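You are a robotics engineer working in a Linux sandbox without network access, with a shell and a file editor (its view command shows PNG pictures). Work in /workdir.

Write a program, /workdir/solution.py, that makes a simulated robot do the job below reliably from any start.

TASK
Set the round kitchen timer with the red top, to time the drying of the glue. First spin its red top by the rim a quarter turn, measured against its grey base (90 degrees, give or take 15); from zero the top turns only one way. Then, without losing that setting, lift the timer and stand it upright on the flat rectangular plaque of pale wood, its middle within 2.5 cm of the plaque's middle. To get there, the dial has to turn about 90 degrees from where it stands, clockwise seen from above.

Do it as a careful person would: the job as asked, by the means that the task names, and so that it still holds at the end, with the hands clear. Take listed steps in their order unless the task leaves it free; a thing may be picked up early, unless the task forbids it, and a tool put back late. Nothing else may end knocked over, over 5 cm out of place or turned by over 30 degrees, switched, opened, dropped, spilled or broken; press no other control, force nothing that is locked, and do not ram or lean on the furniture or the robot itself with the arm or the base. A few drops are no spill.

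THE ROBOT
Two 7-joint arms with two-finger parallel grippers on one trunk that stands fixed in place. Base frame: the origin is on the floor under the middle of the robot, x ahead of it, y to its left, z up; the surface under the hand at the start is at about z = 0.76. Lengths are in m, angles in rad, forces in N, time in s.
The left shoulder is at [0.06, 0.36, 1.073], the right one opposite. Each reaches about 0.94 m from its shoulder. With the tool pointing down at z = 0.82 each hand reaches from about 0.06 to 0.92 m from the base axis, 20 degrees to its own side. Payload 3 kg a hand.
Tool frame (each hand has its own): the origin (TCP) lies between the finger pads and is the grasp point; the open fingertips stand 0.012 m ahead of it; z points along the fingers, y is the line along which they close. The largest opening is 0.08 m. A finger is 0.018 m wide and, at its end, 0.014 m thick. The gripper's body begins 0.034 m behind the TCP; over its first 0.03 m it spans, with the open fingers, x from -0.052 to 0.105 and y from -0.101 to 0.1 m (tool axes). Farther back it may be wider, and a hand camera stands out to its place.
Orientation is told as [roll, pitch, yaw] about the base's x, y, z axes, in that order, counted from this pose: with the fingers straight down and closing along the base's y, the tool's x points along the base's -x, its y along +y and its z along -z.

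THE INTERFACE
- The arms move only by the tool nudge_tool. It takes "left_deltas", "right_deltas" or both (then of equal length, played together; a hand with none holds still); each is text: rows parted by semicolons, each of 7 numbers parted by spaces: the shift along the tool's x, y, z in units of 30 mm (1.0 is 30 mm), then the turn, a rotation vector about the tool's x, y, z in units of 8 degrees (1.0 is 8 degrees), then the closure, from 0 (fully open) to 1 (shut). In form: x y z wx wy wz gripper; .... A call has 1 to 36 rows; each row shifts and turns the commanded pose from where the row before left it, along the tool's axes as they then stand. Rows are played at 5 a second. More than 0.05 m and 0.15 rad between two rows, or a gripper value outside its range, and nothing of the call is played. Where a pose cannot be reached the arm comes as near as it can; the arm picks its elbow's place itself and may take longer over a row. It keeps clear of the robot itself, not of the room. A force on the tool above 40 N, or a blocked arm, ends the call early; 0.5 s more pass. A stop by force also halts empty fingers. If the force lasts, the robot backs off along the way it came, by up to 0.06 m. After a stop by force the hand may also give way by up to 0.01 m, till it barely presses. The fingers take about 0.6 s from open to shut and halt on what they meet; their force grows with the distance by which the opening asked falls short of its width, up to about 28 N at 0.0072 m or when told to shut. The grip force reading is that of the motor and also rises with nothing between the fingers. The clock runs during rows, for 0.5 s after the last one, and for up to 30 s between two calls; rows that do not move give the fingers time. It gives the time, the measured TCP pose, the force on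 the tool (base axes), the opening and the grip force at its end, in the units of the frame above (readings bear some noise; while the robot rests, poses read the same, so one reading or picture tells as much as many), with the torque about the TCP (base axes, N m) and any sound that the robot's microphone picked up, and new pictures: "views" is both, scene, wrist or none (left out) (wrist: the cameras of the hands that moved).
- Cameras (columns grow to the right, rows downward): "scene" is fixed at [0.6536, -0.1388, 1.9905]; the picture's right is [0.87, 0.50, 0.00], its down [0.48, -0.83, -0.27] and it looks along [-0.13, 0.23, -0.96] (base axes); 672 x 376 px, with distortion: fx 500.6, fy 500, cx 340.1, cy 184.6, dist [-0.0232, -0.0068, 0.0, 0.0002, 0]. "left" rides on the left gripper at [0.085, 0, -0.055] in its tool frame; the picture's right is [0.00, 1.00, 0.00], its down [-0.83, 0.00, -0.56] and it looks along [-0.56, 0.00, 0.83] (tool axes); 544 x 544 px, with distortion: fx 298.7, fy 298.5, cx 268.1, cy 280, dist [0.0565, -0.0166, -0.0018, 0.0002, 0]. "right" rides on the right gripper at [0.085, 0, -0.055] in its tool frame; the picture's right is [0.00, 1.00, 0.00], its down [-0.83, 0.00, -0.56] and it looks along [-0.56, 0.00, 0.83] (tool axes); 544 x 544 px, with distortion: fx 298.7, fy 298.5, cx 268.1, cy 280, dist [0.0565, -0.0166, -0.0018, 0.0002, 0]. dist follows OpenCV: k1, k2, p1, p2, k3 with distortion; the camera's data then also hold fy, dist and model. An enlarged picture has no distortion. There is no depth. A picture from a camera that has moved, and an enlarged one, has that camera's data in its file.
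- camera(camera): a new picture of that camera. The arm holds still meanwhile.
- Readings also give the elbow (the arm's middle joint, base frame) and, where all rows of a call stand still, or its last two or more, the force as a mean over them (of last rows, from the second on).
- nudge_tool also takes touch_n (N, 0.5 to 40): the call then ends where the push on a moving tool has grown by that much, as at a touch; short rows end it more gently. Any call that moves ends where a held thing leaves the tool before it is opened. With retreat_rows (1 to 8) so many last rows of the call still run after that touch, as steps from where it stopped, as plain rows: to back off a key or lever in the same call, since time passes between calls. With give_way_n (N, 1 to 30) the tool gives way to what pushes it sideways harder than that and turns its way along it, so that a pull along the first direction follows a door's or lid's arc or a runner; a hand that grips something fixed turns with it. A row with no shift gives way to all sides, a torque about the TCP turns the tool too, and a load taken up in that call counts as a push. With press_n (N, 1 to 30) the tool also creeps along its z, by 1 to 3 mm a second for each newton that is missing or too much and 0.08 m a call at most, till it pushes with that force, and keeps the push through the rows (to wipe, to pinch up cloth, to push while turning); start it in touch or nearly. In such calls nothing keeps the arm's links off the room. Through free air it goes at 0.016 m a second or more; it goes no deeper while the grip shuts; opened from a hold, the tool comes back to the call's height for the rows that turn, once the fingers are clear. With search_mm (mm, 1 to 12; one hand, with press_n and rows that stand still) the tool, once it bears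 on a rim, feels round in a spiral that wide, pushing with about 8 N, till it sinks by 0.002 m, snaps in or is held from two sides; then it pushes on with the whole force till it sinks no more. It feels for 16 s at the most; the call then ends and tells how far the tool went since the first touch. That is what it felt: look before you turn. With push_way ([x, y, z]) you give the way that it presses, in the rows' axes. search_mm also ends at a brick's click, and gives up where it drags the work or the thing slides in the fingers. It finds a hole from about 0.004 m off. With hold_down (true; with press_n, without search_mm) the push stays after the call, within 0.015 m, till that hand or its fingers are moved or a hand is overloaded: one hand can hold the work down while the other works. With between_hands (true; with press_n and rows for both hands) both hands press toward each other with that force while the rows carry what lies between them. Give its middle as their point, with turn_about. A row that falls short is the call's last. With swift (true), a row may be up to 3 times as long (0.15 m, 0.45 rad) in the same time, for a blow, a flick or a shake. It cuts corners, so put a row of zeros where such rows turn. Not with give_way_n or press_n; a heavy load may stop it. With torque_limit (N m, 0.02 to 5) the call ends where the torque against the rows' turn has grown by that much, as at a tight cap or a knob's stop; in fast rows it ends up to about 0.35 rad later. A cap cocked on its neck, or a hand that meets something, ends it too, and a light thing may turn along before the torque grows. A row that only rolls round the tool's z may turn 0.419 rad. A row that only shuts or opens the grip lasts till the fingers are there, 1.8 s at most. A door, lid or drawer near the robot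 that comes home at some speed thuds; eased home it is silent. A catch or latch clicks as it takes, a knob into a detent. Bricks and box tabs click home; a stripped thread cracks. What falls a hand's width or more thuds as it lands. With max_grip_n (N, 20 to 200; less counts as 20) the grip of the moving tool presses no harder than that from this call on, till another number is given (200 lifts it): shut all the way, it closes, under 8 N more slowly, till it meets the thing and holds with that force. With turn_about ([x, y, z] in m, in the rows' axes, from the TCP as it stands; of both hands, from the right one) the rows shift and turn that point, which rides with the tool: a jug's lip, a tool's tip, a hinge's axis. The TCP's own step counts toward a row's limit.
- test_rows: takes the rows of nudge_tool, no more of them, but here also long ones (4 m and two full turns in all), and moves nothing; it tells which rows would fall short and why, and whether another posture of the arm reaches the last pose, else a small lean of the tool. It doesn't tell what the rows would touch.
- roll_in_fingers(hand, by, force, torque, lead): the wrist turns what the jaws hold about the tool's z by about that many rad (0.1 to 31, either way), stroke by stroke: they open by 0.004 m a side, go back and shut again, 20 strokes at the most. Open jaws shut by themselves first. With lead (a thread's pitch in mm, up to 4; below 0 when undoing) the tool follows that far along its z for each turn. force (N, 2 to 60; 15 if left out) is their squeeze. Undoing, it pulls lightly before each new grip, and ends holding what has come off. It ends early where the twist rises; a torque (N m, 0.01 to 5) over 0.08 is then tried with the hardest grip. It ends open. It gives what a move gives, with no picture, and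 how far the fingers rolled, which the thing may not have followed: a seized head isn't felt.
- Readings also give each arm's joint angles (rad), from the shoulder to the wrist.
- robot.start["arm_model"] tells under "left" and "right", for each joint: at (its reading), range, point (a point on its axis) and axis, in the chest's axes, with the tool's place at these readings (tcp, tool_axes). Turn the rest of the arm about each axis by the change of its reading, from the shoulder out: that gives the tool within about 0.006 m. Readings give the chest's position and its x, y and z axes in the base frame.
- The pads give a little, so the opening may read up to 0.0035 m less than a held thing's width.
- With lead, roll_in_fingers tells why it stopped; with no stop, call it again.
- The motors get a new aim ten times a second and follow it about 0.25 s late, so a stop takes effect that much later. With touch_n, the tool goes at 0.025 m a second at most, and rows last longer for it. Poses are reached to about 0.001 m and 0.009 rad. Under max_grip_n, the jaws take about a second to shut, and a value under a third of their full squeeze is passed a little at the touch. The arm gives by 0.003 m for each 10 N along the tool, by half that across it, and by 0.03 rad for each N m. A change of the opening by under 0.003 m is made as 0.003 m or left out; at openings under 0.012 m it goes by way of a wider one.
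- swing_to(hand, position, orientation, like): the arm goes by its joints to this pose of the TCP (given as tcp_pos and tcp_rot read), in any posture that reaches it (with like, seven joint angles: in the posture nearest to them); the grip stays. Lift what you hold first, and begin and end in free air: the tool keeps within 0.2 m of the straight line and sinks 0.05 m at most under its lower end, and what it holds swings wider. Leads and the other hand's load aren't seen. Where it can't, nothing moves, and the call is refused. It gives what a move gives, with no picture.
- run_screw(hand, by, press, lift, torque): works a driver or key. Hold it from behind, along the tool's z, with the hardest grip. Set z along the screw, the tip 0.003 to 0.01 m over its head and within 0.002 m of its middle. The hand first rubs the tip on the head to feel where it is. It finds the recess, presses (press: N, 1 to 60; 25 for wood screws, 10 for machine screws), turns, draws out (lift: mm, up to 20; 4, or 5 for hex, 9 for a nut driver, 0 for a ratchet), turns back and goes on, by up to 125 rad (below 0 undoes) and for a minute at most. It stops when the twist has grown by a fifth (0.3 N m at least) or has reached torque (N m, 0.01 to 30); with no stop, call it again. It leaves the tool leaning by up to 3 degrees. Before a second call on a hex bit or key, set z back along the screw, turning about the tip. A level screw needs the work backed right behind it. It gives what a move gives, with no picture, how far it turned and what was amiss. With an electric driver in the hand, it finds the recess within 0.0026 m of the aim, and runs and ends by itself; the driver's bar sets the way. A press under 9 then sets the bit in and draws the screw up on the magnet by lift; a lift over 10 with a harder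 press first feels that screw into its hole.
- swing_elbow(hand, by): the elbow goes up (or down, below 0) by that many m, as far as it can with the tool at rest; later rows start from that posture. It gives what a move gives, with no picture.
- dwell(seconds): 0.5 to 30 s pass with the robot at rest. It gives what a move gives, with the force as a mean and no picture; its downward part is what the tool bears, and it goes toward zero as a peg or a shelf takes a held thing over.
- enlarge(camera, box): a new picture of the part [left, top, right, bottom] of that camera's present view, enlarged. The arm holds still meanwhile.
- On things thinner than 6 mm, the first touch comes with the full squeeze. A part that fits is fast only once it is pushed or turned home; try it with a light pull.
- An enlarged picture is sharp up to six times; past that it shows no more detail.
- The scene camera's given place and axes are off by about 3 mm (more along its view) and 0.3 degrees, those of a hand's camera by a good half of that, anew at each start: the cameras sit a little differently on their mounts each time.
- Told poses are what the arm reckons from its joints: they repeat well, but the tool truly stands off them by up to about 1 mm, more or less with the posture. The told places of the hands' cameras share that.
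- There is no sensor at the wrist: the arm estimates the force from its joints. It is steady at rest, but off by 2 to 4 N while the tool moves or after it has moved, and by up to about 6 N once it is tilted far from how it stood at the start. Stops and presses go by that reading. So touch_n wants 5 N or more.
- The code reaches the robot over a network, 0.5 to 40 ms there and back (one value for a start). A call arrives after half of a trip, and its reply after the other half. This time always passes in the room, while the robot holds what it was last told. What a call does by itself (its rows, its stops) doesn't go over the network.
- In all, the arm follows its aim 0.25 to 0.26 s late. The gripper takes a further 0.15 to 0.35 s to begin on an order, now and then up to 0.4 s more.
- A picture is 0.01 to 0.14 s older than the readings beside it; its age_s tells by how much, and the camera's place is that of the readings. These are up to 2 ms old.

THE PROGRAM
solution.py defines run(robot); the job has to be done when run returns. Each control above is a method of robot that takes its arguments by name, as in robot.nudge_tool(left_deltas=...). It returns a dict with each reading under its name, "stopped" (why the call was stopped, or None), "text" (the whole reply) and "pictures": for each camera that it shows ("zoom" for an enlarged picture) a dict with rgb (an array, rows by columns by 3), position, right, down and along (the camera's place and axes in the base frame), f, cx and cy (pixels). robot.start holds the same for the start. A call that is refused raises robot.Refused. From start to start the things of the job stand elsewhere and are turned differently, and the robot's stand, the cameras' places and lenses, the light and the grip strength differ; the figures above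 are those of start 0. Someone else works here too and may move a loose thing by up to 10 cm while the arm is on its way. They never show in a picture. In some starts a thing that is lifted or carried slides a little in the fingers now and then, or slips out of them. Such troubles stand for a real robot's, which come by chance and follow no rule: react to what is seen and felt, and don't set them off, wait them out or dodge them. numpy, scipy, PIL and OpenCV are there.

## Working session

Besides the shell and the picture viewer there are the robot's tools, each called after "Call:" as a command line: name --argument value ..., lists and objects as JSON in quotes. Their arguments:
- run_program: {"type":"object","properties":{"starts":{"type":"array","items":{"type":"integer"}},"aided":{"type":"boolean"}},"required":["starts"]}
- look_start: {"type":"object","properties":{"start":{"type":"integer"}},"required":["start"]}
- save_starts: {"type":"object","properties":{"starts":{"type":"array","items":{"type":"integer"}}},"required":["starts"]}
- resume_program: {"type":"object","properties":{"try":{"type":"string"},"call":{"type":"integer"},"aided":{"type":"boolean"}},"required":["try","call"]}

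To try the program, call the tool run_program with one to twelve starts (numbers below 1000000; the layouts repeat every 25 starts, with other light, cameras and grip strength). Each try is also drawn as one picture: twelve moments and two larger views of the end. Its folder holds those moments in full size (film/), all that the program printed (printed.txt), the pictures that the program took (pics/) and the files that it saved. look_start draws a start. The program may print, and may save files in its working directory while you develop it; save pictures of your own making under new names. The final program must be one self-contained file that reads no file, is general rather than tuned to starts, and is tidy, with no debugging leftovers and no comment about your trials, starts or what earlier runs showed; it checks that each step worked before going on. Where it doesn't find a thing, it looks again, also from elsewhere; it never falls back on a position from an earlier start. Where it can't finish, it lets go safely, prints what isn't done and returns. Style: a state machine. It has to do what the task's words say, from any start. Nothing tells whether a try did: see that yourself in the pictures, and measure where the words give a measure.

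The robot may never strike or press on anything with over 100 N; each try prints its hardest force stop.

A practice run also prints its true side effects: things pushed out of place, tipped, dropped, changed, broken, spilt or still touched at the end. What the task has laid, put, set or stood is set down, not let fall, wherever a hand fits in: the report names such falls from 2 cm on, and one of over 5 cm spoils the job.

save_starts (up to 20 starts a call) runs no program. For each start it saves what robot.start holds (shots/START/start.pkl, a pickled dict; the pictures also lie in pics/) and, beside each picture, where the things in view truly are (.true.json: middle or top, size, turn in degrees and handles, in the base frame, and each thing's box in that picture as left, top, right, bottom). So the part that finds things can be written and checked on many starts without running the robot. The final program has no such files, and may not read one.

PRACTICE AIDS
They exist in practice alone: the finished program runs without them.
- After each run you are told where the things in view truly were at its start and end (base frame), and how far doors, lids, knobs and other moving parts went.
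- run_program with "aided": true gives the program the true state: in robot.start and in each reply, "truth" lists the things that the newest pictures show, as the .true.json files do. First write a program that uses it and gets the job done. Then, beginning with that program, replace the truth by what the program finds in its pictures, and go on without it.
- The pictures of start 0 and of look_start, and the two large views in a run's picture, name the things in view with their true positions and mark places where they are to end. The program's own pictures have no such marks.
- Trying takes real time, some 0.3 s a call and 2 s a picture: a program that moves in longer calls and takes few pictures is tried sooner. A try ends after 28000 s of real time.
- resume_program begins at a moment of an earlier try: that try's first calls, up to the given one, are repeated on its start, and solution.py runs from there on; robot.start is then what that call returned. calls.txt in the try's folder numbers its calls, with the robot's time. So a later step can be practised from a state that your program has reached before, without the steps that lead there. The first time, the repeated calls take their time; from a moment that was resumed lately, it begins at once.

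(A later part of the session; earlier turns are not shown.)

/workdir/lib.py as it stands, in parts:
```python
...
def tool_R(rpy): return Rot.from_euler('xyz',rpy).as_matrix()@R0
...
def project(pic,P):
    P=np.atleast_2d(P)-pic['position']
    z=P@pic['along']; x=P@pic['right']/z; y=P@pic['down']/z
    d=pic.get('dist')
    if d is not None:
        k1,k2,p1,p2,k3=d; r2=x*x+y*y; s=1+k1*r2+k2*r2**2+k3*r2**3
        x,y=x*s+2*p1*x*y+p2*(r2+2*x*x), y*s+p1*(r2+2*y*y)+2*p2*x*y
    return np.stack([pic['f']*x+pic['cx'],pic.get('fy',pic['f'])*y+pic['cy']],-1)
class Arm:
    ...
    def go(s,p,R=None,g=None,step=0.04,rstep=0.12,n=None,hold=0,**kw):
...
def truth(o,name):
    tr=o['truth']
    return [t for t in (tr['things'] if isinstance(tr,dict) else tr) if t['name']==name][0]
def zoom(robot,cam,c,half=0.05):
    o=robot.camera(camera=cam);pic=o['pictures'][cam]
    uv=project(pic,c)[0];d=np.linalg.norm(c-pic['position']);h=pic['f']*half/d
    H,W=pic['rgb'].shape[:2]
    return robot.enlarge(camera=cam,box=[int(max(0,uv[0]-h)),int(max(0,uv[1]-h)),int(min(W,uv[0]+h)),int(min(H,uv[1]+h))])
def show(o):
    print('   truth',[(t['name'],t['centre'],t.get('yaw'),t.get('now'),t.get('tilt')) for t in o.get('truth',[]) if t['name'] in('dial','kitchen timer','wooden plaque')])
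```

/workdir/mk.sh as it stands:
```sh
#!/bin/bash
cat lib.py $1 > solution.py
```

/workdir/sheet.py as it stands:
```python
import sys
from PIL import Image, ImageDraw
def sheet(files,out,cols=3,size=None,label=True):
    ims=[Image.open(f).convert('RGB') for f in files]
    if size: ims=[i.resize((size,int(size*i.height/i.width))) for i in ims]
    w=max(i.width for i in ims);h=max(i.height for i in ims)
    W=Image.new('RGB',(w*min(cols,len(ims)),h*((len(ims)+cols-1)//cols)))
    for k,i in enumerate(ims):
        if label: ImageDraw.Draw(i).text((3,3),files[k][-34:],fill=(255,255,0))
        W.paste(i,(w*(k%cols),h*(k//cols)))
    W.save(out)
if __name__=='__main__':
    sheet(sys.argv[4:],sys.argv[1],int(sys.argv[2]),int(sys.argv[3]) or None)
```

Call:
run_program --starts '[0,5,7]' --aided true

```text
start 0: the program ran to its end; ended at 47 s after 22 calls; force stops 1, the hardest at 40 N; side effects: none; picture: runs/007_start0/film.png
truly, at the start (base frame, m): dial middle [0.581, 0.292, 0.808], turned to 0.0 degrees (shut 0.0, open 355.0); kitchen timer middle [0.581, 0.292, 0.777], turned -124.0 degrees; wooden plaque middle [0.465, -0.042, 0.764], turned 173.0 degrees; glass mixing mat middle [0.763, 0.268, 0.762], turned -90.0 degrees; low spacer block middle [0.763, 0.401, 0.768], turned -97.0 degrees
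truly, at the end (base frame, m): dial middle [0.652, 0.399, 0.808], turned to 0.0 degrees (shut 0.0, open 355.0); kitchen timer middle [0.652, 0.399, 0.777], turned -95.0 degrees; wooden plaque middle [0.465, -0.042, 0.764], turned 173.0 degrees; glass mixing mat middle [0.763, 0.268, 0.762], turned -90.0 degrees; low spacer block middle [0.763, 0.401, 0.768], turned -97.0 degrees; wooden craft stick middle [0.76, 0.105, 0.761], turned -4.0 degrees; vintage label card middle [0.82, 0.462, 0.76], turned -91.0 degrees; sprig of pearl buds middle [0.9, 0.374, 0.765], turned -90.0 degrees; white daisy middle [0.867, 0.475, 0.769], turned -90.0 degrees; coral ranunculus middle [0.856, 0.505, 0.777], turned -90.0 degrees; rolled paper rose middle [0.919, 0.381, 0.768], turned -90.0 degrees; black fine-liner pen middle [0.943, 0.215, 0.765], turned -180.0 degrees; peach daisy middle [0.946, 0.354, 0.784], turned -90.0 degrees; white rosebud middle [0.946, 0.392, 0.774], turned -90.0 degrees; pen cap middle [0.944, 0.16, 0.765], turned -180.0 degrees; peach daisy middle [0.948, 0.468, 0.777], turned -90.0 degrees
truly, parts that move: dial turns from 0 (shut) to 355 (open) degrees: 0 at the start, 0 to 0.4 on the way, 0 at the end
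press 18 step 0.02 t 17.2 dial 0.0 base -3.0 F [-4.4, -7.0, 18.7] z [0.5821, 0.2877, 0.7716] grip 21.5 None
press 18 step 0.06 t 21.7 dial 0.2 base -1.0 F [-10.1, -7.7, 18.4] z [0.5802, 0.2875, 0.7719] grip 21.4 None
press 18 step 0.14 t 25.1 dial 0.2 base -5.0 F [-7.2, -4.7, 18.2] z [0.5808, 0.2879, 0.7717] grip 21.4 None
press 18 step 0.3 t 28.2 dial -0.4 base -16.0 F [-11.2, -1.8, 17.5] z [0.5801, 0.2895, 0.7718] grip 21.9 None
press 27 step 0.02 t 36.2 dial 0.0 base 0.0 F [-7.9, -4.9, 26.2] z [0.581, 0.2887, 0.772] grip 21.9 None
press 27 step 0.06 t 40.7 dial 0.0 base 0.0 F [-7.5, -6.4, 26.1] z [0.5806, 0.2876, 0.772] grip 22.2 None
press 27 step 0.14 t 44.2 dial 0.0 base 0.0 F [-11.2, -8.7, 29.3] z [0.58, 0.2867, 0.7722] grip 21.8 None
press 27 step 0.3 t 47.3 dial 0.0 base 0.0 F [-2.0, 0.0, 4.6] z [0.5802, 0.2875, 0.7718] grip 21.7 stopped in row 2 (left hand): the force on the tool passed its limit at 40 N (the readings are from after the stop); the commanded pose is now the measured one

start 5: the program ran to its end; ended at 46 s after 22 calls; force stops 2, the hardest at 40 N; side effects: timer is still touched; timer/top is still touched; picture: runs/007_start5/film.png
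truly, at the start (base frame, m): dial middle [0.495, 0.313, 0.808], turned to 0.0 degrees (shut 0.0, open 355.0); kitchen timer middle [0.495, 0.313, 0.777], turned -137.0 degrees; wooden plaque middle [0.553, -0.072, 0.764], turned 14.0 degrees; wooden craft stick middle [0.76, 0.105, 0.761], turned -4.0 degrees; glass mixing mat middle [0.763, 0.268, 0.762], turned -90.0 degrees; sanding block middle [0.83, -0.18, 0.775], turned 0.0 degrees; large wooden heart middle [0.909, 0.04, 0.761], turned -85.0 degrees; low spacer block middle [0.763, 0.401, 0.768], turned -97.0 degrees
truly, at the end (base frame, m): dial middle [0.5, 0.312, 0.808], turned to 109.8 degrees (shut 0.0, open 355.0); kitchen timer middle [0.5, 0.312, 0.777], turned 99.0 degrees; wooden plaque middle [0.553, -0.072, 0.764], turned 14.0 degrees; glass mixing mat middle [0.763, 0.268, 0.762], turned -90.0 degrees; low spacer block middle [0.763, 0.401, 0.768], turned -97.0 degrees; wooden craft stick middle [0.76, 0.105, 0.761], turned -4.0 degrees; vintage label card middle [0.82, 0.462, 0.76], turned -91.0 degrees; sanding block middle [0.83, -0.18, 0.775], turned 0.0 degrees; white daisy middle [0.867, 0.475, 0.769], turned -90.0 degrees; coral ranunculus middle [0.856, 0.505, 0.777], turned -90.0 degrees; sprig of pearl buds middle [0.9, 0.374, 0.765], turned -90.0 degrees; large wooden heart middle [0.909, 0.04, 0.761], turned -85.0 degrees; rolled paper rose middle [0.919, 0.381, 0.768], turned -90.0 degrees
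truly, parts that move: dial turns from 0 (shut) to 355 (open) degrees: 0 at the start, 0 to 111.8 on the way, 109.8 at the end
press 18 step 0.02 t 16.8 dial 17.2 base 12.0 F [-3.5, 0.0, 18.5] z [0.4962, 0.3136, 0.81] grip 32.8 None
press 18 step 0.06 t 21.3 dial 21.8 base 7.0 F [-0.4, 3.6, 18.7] z [0.4967, 0.3133, 0.8093] grip 32.5 None
press 18 step 0.14 t 24.8 dial 26.6 base 3.0 F [1.2, -1.3, 17.6] z [0.4965, 0.3134, 0.8087] grip 32.5 None
press 18 step 0.3 t 27.9 dial 26.2 base 4.0 F [-2.0, -0.4, 23.3] z [0.4967, 0.313, 0.8078] grip 32.7 None
press 27 step 0.02 t 35.9 dial 20.0 base 6.0 F [0.1, 0.5, 0.4] z [0.4971, 0.3127, 0.8059] grip 32.7 stopped in row 27 (left hand): the force on the tool passed its limit at 40 N (the readings are from after the stop); the commanded pose is now the measured one
press 27 step 0.06 t 39.5 dial -1.1 base 31.0 F [-0.1, -0.4, 21.6] z [0.4996, 0.3114, 0.8027] grip 32.6 None
press 27 step 0.14 t 43.0 dial -0.7 base 30.0 F [1.0, -1.2, 18.7] z [0.4998, 0.3112, 0.8001] grip 33.2 None
press 27 step 0.3 t 46.1 dial -0.2 base 31.0 F [-0.9, -1.3, 23.6] z [0.4999, 0.3117, 0.7987] grip 33.3 None

start 7: the program ran to its end; ended at 47 s after 22 calls; force stops 0; side effects: timer is still touched; timer/top is still touched; picture: runs/007_start7/film.png
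truly, at the start (base frame, m): dial middle [0.533, 0.218, 0.808], turned to 0.0 degrees (shut 0.0, open 355.0); kitchen timer middle [0.533, 0.218, 0.777], turned -31.0 degrees; wooden plaque middle [0.633, -0.05, 0.764], turned -32.0 degrees; sanding block middle [0.83, -0.23, 0.775], turned 0.0 degrees; wooden craft stick middle [0.76, 0.055, 0.761], turned -4.0 degrees; low spacer block middle [0.763, 0.351, 0.768], turned -97.0 degrees; vintage label card middle [0.82, 0.412, 0.76], turned -91.0 degrees; coral ranunculus middle [0.856, 0.455, 0.777], turned -90.0 degrees; tall support block middle [0.854, 0.639, 0.853], turned -90.0 degrees
truly, at the end (base frame, m): dial middle [0.487, 0.127, 0.808], turned to 92.7 degrees (shut 0.0, open 355.0); kitchen timer middle [0.487, 0.127, 0.777], turned -172.0 degrees; wooden plaque middle [0.633, -0.05, 0.764], turned -32.0 degrees; wooden craft stick middle [0.76, 0.055, 0.761], turned -4.0 degrees; glass mixing mat middle [0.763, 0.218, 0.762], turned -90.0 degrees; low spacer block middle [0.763, 0.351, 0.768], turned -97.0 degrees; sanding block middle [0.83, -0.23, 0.775], turned 0.0 degrees; vintage label card middle [0.82, 0.412, 0.76], turned -91.0 degrees
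truly, parts that move: dial turns from 0 (shut) to 355 (open) degrees: 0 at the start, 0 to 93.3 on the way, 92.7 at the end
press 18 step 0.02 t 16.9 dial 6.2 base 23.0 F [-2.8, 3.5, 21.4] z [0.4864, 0.1285, 0.8105] grip 39.8 None
press 18 step 0.06 t 21.3 dial 13.0 base 16.0 F [4.2, -2.1, 17.1] z [0.4885, 0.1287, 0.81] grip 39.4 None
press 18 step 0.14 t 24.7 dial 18.5 base 12.0 F [0.3, -1.4, 20.7] z [0.4884, 0.1282, 0.8099] grip 39.1 None
press 18 step 0.3 t 27.8 dial 22.6 base 7.0 F [2.7, -0.3, 14.7] z [0.488, 0.1279, 0.8096] grip 39.7 None
press 27 step 0.02 t 35.9 dial 26.0 base 2.0 F [2.2, -1.8, 25.7] z [0.4883, 0.1278, 0.8073] grip 39.9 None
press 27 step 0.06 t 40.3 dial 7.0 base 23.0 F [-3.4, -3.5, 26.8] z [0.4865, 0.1267, 0.8065] grip 39.9 None
press 27 step 0.14 t 43.7 dial -0.4 base 28.0 F [-1.6, -2.1, 24.1] z [0.487, 0.1279, 0.8035] grip 39.7 None
press 27 step 0.3 t 46.7 dial -0.2 base 29.0 F [-0.9, 0.5, 28.3] z [0.4878, 0.1277, 0.8024] grip 38.8 None
```

```bash
cd /workdir; python3 sheet.py pics/a.png 6 330 $(for i in 1 3 5 9 11 13 16 18 21 22 23 24; do echo shots/$i/pics/000_left.png shots/$i/pics/000_right.png; done)
```

```text
(no output)
```

View /workdir/pics/a.png

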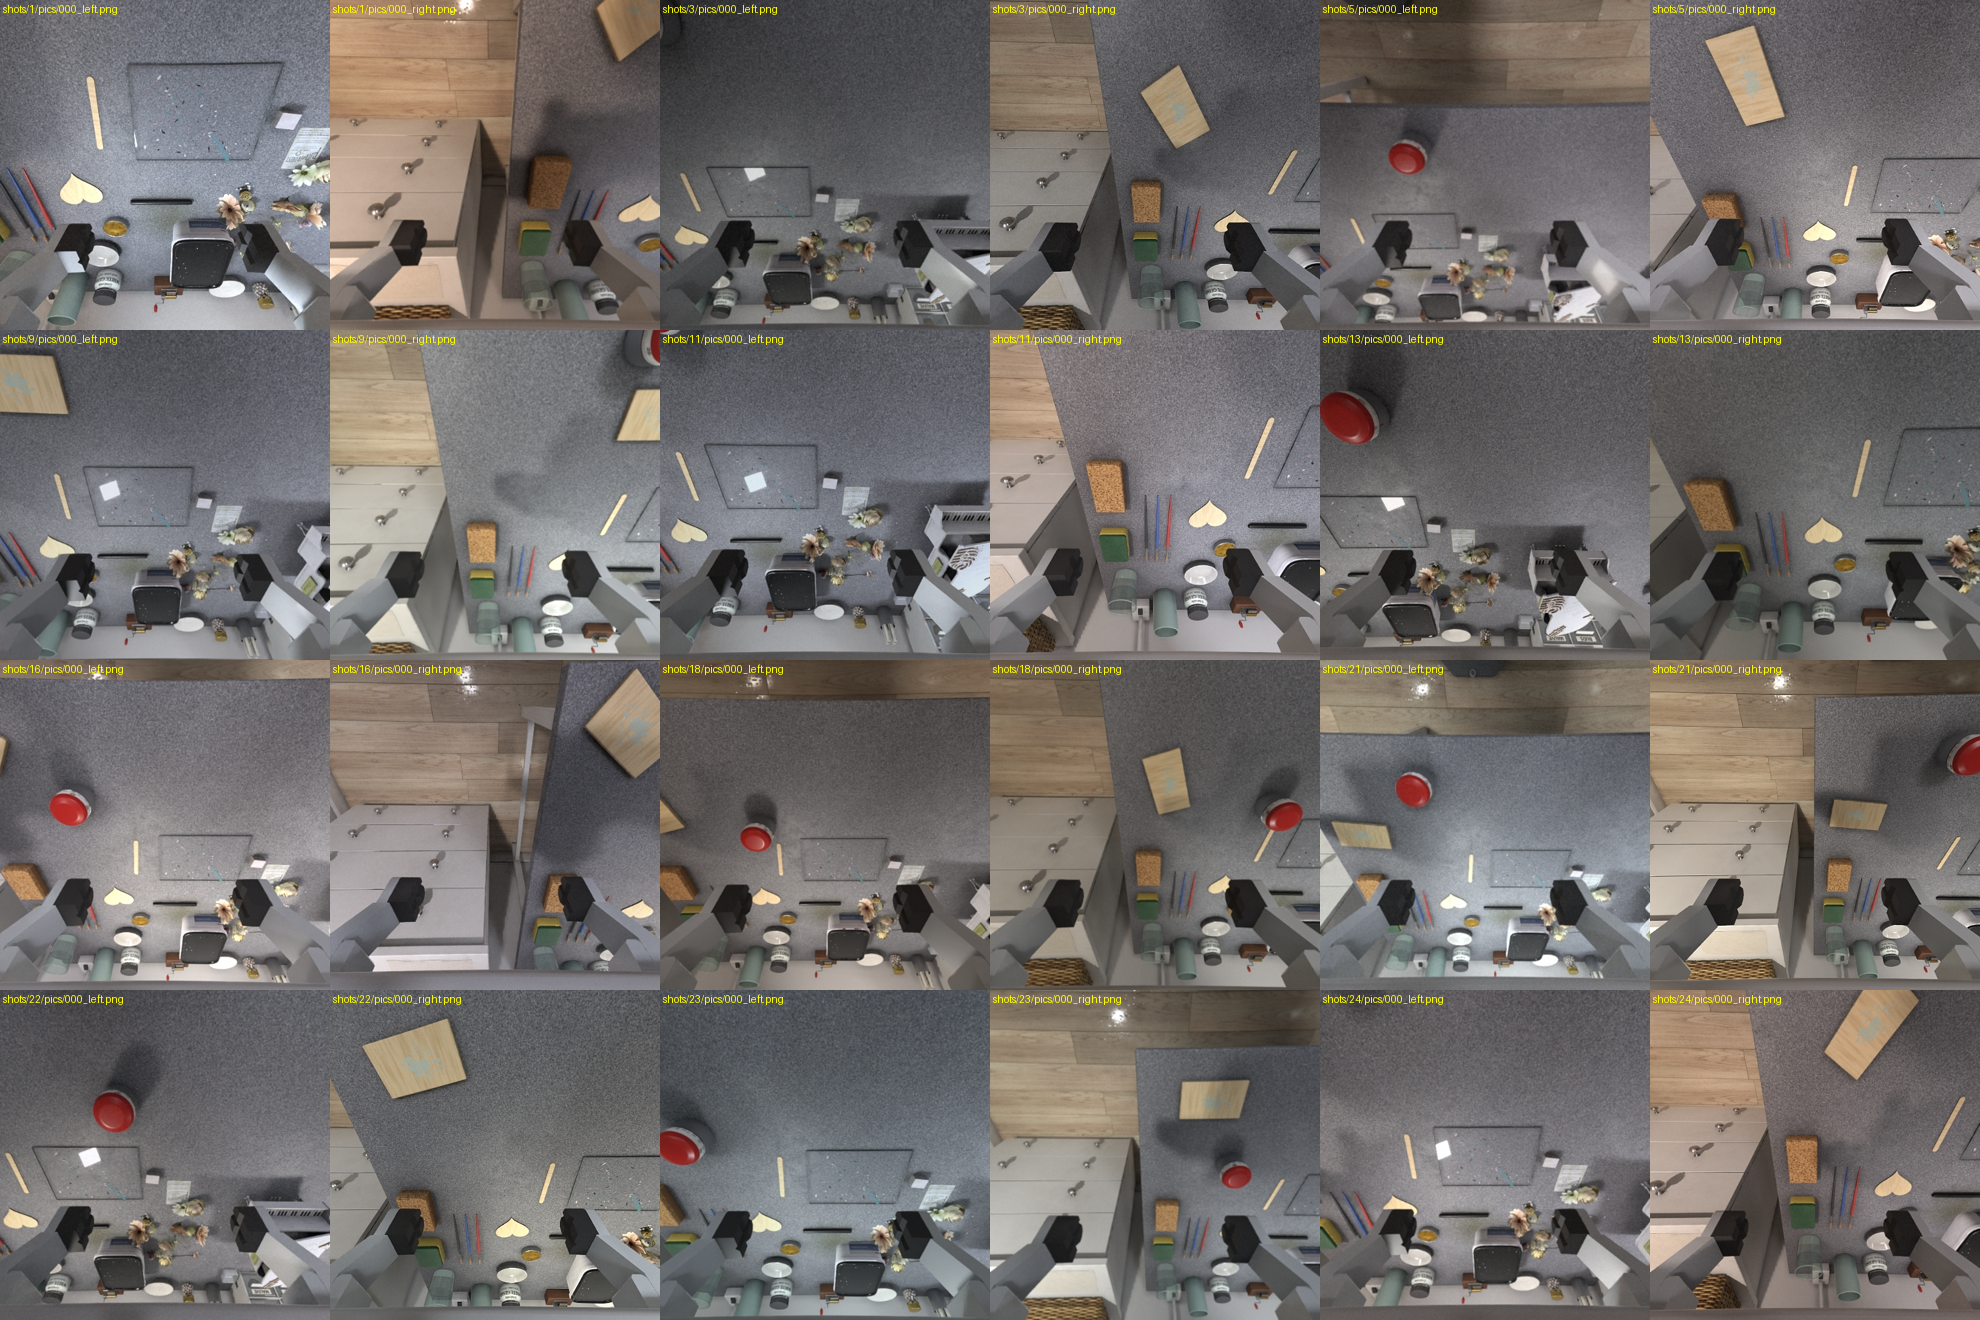

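View /workdir/pics/sheet2.png

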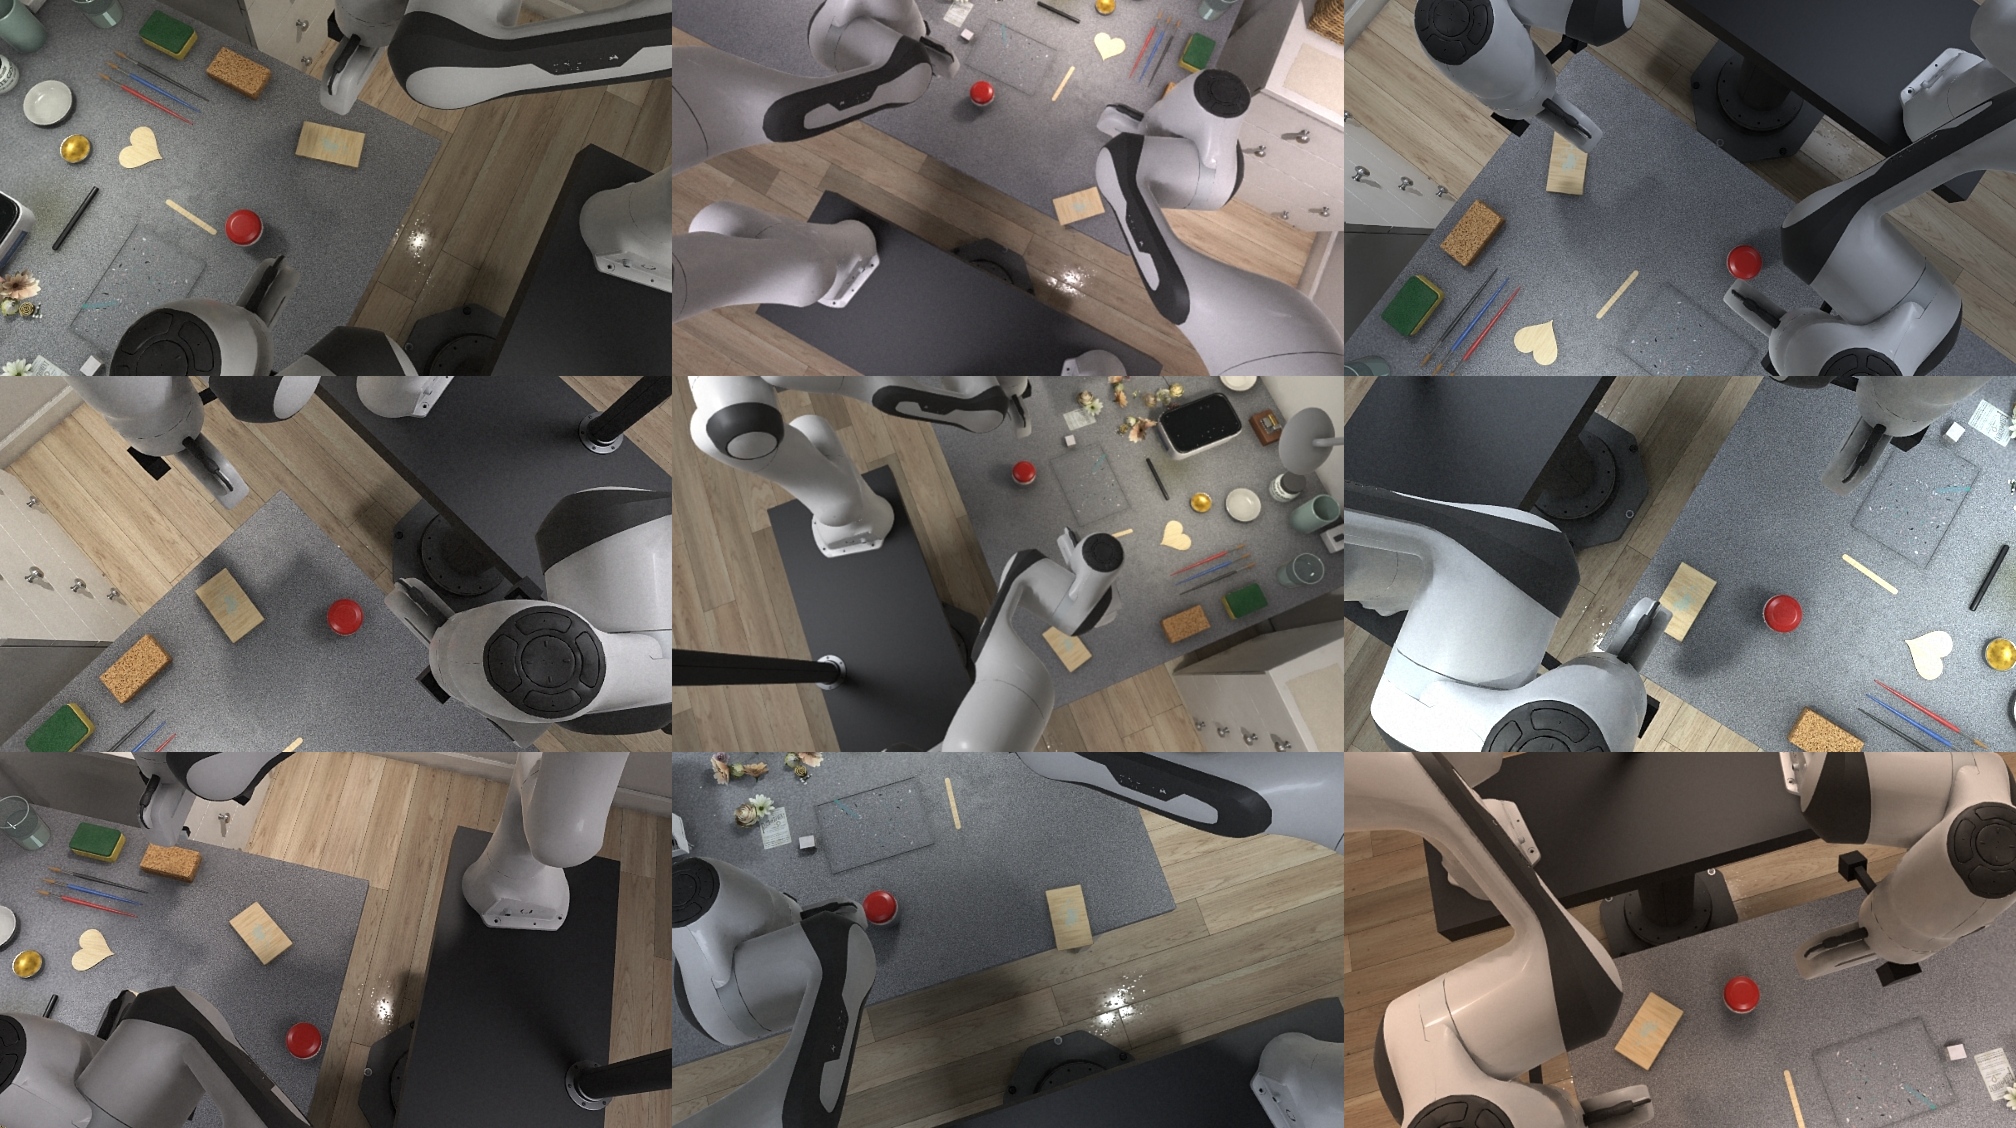

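```bash
cd /workdir; cat > data.py <<'E'
import pickle,json,glob,numpy as np,cv2
from lib import *
def start(i):
    s=pickle.load(open(f'shots/{i}/start.pkl','rb'));T={}
    for c in ('scene','left','right'):
        for t in json.load(open(f'shots/{i}/pics/000_{c}.true.json'))['things']: T[t['name']]=t
    return s,T
def load(path):
    p=json.load(open(path[:-4]+'.json'))
    p={k:(np.array(v) if isinstance(v,list) else v) for k,v in p.items()}
    p['rgb']=cv2.imread(path)[...,::-1].copy();return p
E
cat > col.py <<'E'
from data import *
res={}
for i in range(40):
    s,T=start(i)
    for c,pic in s['pictures'].items():
        im=cv2.GaussianBlur(pic['rgb'].astype(np.float32),(0,0),1.2)+4
        def samp(P):
            uv=project(pic,P);ok=(uv>2).all(1)&(uv[:,0]<im.shape[1]-3)&(uv[:,1]<im.shape[0]-3)
            if ok.mean()<0.9 or ((P-pic['position'])@pic['along']).min()<0.05:return None
            uv=uv[ok].round().astype(int);return np.median(im[uv[:,1],uv[:,0]],0)
        a=np.linspace(0,6.28,40)
        ring=lambda c,r,z:np.stack([c[0]+r*np.cos(a),c[1]+r*np.sin(a),z+0*a],1)
        for n,r,z in(('wooden plaque',0.03,0.769),('sanding block',0.015,0.79),('large wooden heart',0.01,0.762),('dial',0.02,0.82)):
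            if n not in T:continue
            v=samp(ring(T[n]['centre'],r,z));g=samp(ring(T[n]['centre'],0.08,0.76))
            if v is None or g is None:continue
            f=lambda v:np.array([np.log(v[0]/v[1]),np.log(v[1]/v[2]),np.log(v[1])])
            if abs(f(v)-f(g))[:2].sum()<0.12:continue
            res.setdefault(n,[]).append(f(v)-f(g));res.setdefault(n+' abs',[]).append(f(v));res.setdefault('table',[]).append(f(g))
np.set_printoptions(precision=3,suppress=True)
for n,v in res.items():print(n,len(v));print(np.percentile(v,[0,5,50,95,100],axis=0).T)
s,T=start(2);print(T['sanding block']);print(start(1)[1]['large wooden heart'])
# profile
pic=load('runs/004_start0/pics/008_zoom.png')
c=np.array([0.581,0.292,0.76])
ph=np.radians(np.arange(110,250,0.2));z=np.arange(0.07,-0.005,-0.0001)
P=np.stack([c[0]+0.031*np.cos(ph)[None]+0*z[:,None],c[1]+0.031*np.sin(ph)[None]+0*z[:,None],c[2]+z[:,None]+0*ph[None]],-1)
uv=project(pic,P.reshape(-1,3)).reshape(*P.shape[:2],2).astype(np.float32)
U=cv2.remap(pic['rgb'],uv[...,0],uv[...,1],cv2.INTER_LINEAR)
y=np.arange(-0.035,0.035,0.0001)
P=np.stack([c[0]+0*y[None]+0*z[:,None],c[1]-y[None]+0*z[:,None],c[2]+z[:,None]+0*y[None]],-1)
uv=project(pic,P.reshape(-1,3)).reshape(*P.shape[:2],2).astype(np.float32)
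V=cv2.remap(pic['rgb'],uv[...,0],uv[...,1],cv2.INTER_LINEAR)
U=np.hstack([U,V])
for k in range(0,70,5):cv2.line(U,(0,700-k*10),(30,700-k*10),(255,255,0));cv2.line(U,(700,700-k*10),(730,700-k*10),(255,255,0));cv2.putText(U,str(k),(32,704-k*10),0,0.4,(255,255,0))
cv2.imwrite('pics/a.png',U[...,::-1]);print(pic['position'])
E
python3 col.py
```

```text
wooden plaque 63
[[-0.045  0.084  0.105  0.125  0.132]
 [ 0.172  0.225  0.244  0.276  0.286]
 [ 0.148  0.354  0.496  0.549  0.632]]
wooden plaque abs 63
[[0.066 0.08  0.132 0.179 0.233]
 [0.165 0.184 0.234 0.305 0.331]
 [4.765 4.91  5.096 5.267 5.397]]
table 210
[[-0.069 -0.026  0.025  0.088  0.169]
 [-0.073 -0.06  -0.006  0.073  0.126]
 [ 4.194  4.405  4.63   5.031  5.273]]
dial 63
[[ 0.728  0.945  1.165  1.282  1.329]
 [ 0.012  0.055  0.091  0.121  0.151]
 [-0.945 -0.927 -0.825 -0.624 -0.468]]
dial abs 63
[[ 0.756  0.934  1.189  1.339  1.358]
 [-0.007  0.016  0.073  0.157  0.173]
 [ 3.249  3.492  3.751  4.046  4.407]]
sanding block 48
[[ 0.099  0.14   0.253  0.273  0.276]
 [ 0.13   0.183  0.363  0.41   0.424]
 [-0.346 -0.16   0.162  0.225  0.257]]
sanding block abs 48
[[0.086 0.166 0.288 0.332 0.352]
 [0.104 0.167 0.407 0.464 0.497]
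 [4.22  4.361 4.76  5.029 5.062]]
large wooden heart 36
[[-0.053 -0.017  0.069  0.111  0.115]
 [ 0.07   0.16   0.227  0.261  0.283]
 [-0.842  0.352  0.471  0.582  0.716]]
large wooden heart abs 36
[[-0.001  0.001  0.076  0.129  0.166]
 [ 0.035  0.135  0.214  0.27   0.298]
 [ 3.941  5.271  5.434  5.553  5.554]]
{'name': 'sanding block', 'centre': [0.83, -0.23, 0.775], 'size': [0.11, 0.062, 0.03], 'yaw': 0.0, 'tilt': 0, 'foot_top_z': [0.76, 0.79], 'box': [194, 320, 239, 377]}
{'name': 'large wooden heart', 'centre': [0.809, -0.01, 0.761], 'size': [0.088, 0.079, 0.003], 'yaw': -85.0, 'tilt': 0, 'foot_top_z': [0.76, 0.763], 'box': [474, 320, 548, 367]}
[0.364 0.292 0.799]
```

View /workdir/pics/a.png

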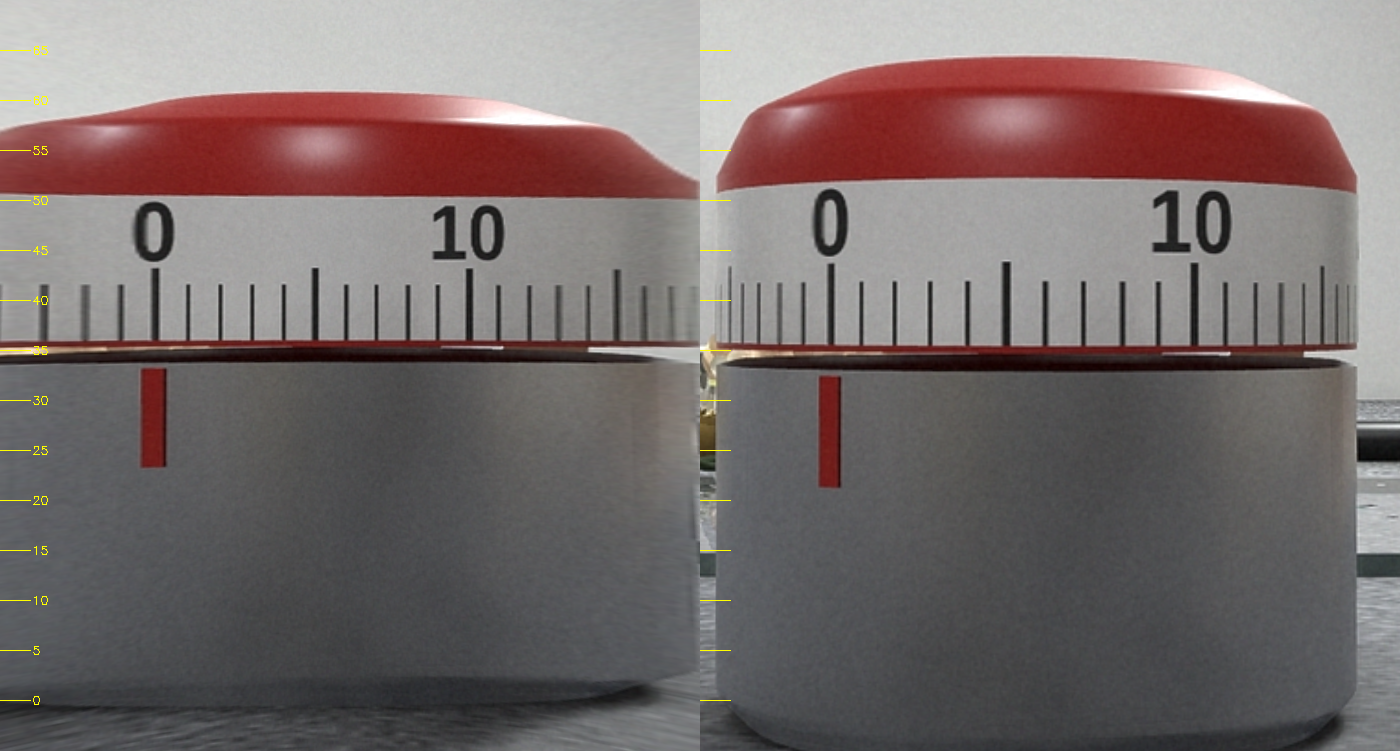

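```bash
cd /workdir; cat > e1.py <<'E'
import io,contextlib,pickle
def run(robot):
    rec=[]
    def keep(tag,o):
        rec.append((tag,o))
    L=Arm(robot,'left');Rr=Arm(robot,'right')
    with contextlib.redirect_stdout(io.StringIO()):
        c=np.array(truth(robot.start,'kitchen timer')['centre']);pq=np.array(truth(robot.start,'wooden plaque')['centre'])
        L.go([0.33,0.5,1.1],tool_R([0,0,-0.8]),views='wrist');keep('park',L.last)
        Rr.go([0.33,-0.5,1.1],tool_R([0,0,0.8]),views='both');keep('park',Rr.last)
        A,s=(L,1) if c[1]+pq[1]>0 else (Rr,-1)
        az=lambda p:np.arctan2(p[1]-0.36*s,p[0]-0.06)
        o=A.go([pq[0],pq[1],0.95],tool_R([0,0,az(pq)]),views='wrist');keep('plaque',o)
        o=A.go([c[0],c[1],0.92],tool_R([0,0,az(c)]),views='wrist');keep('high',o)
        for rel in (1.8,0.8,-0.2,-1.2,-2.3,-3.4):
            for k in range(2):
                o=A.go([c[0],c[1],0.855],tool_R([0,0,az(c)+s*rel]),hold=1,views='wrist')
                c2=np.array(truth(o,'kitchen timer')['centre'])
                if np.linalg.norm(c2-c)<0.003:break
                c=c2
            keep('hover',o);keep('zoom',zoom(robot,A.h,c+[0,0,0.02]))
        A.go([c[0],c[1],0.855],tool_R([0,0,az(c)-s*1.5]))
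        A.go([c[0],c[1],0.855],tool_R([0,0,az(c)]))
        for k in range(3):
            o=A.go([c[0],c[1],0.813],step=0.02,hold=1,views='wrist')
            c2=np.array(truth(o,'kitchen timer')['centre'])
            if np.linalg.norm(c2-c)<0.003:break
            c=c2;A.go(A.p+[0,0,0.045]);A.go([c[0],c[1],0.855])
        keep('grip',o)
    o=A.go([c[0],c[1],0.795],step=0.01,hold=1,views='wrist');keep('deep',o);show(o)
    o=A.go(A.p,g=1,views='wrist');keep('shut',o)
    o=A.go(A.p+[0,0,0.03],step=0.015,views='wrist');keep('lift',o);show(o)
    pq=np.array(truth(robot.camera(camera='scene'),'wooden plaque')['centre'])
    o=A.go([(pq[0]+c[0])/2,(pq[1]+c[1])/2,0.825],step=0.025,views='wrist');keep('carry',o);show(o)
    o=A.go([pq[0],pq[1],0.825],step=0.025,views='both');keep('over',o);show(o)
    o=A.go([pq[0],pq[1],0.798],step=0.004,touch_n=6,views='wrist');keep('down',o);show(o)
    o=A.go(A.p,g=0,views='wrist');keep('open',o);show(o)
    o=A.go(A.p+[0,0,0.06],step=0.02,views='wrist');keep('up',o);show(o)
    o=A.go(A.p+[0,0,0.08],views='both');keep('end',o);show(o)
    pickle.dump(rec,open('rec.pkl','wb'))
E
./mk.sh e1.py
```

```text
(no output)
```

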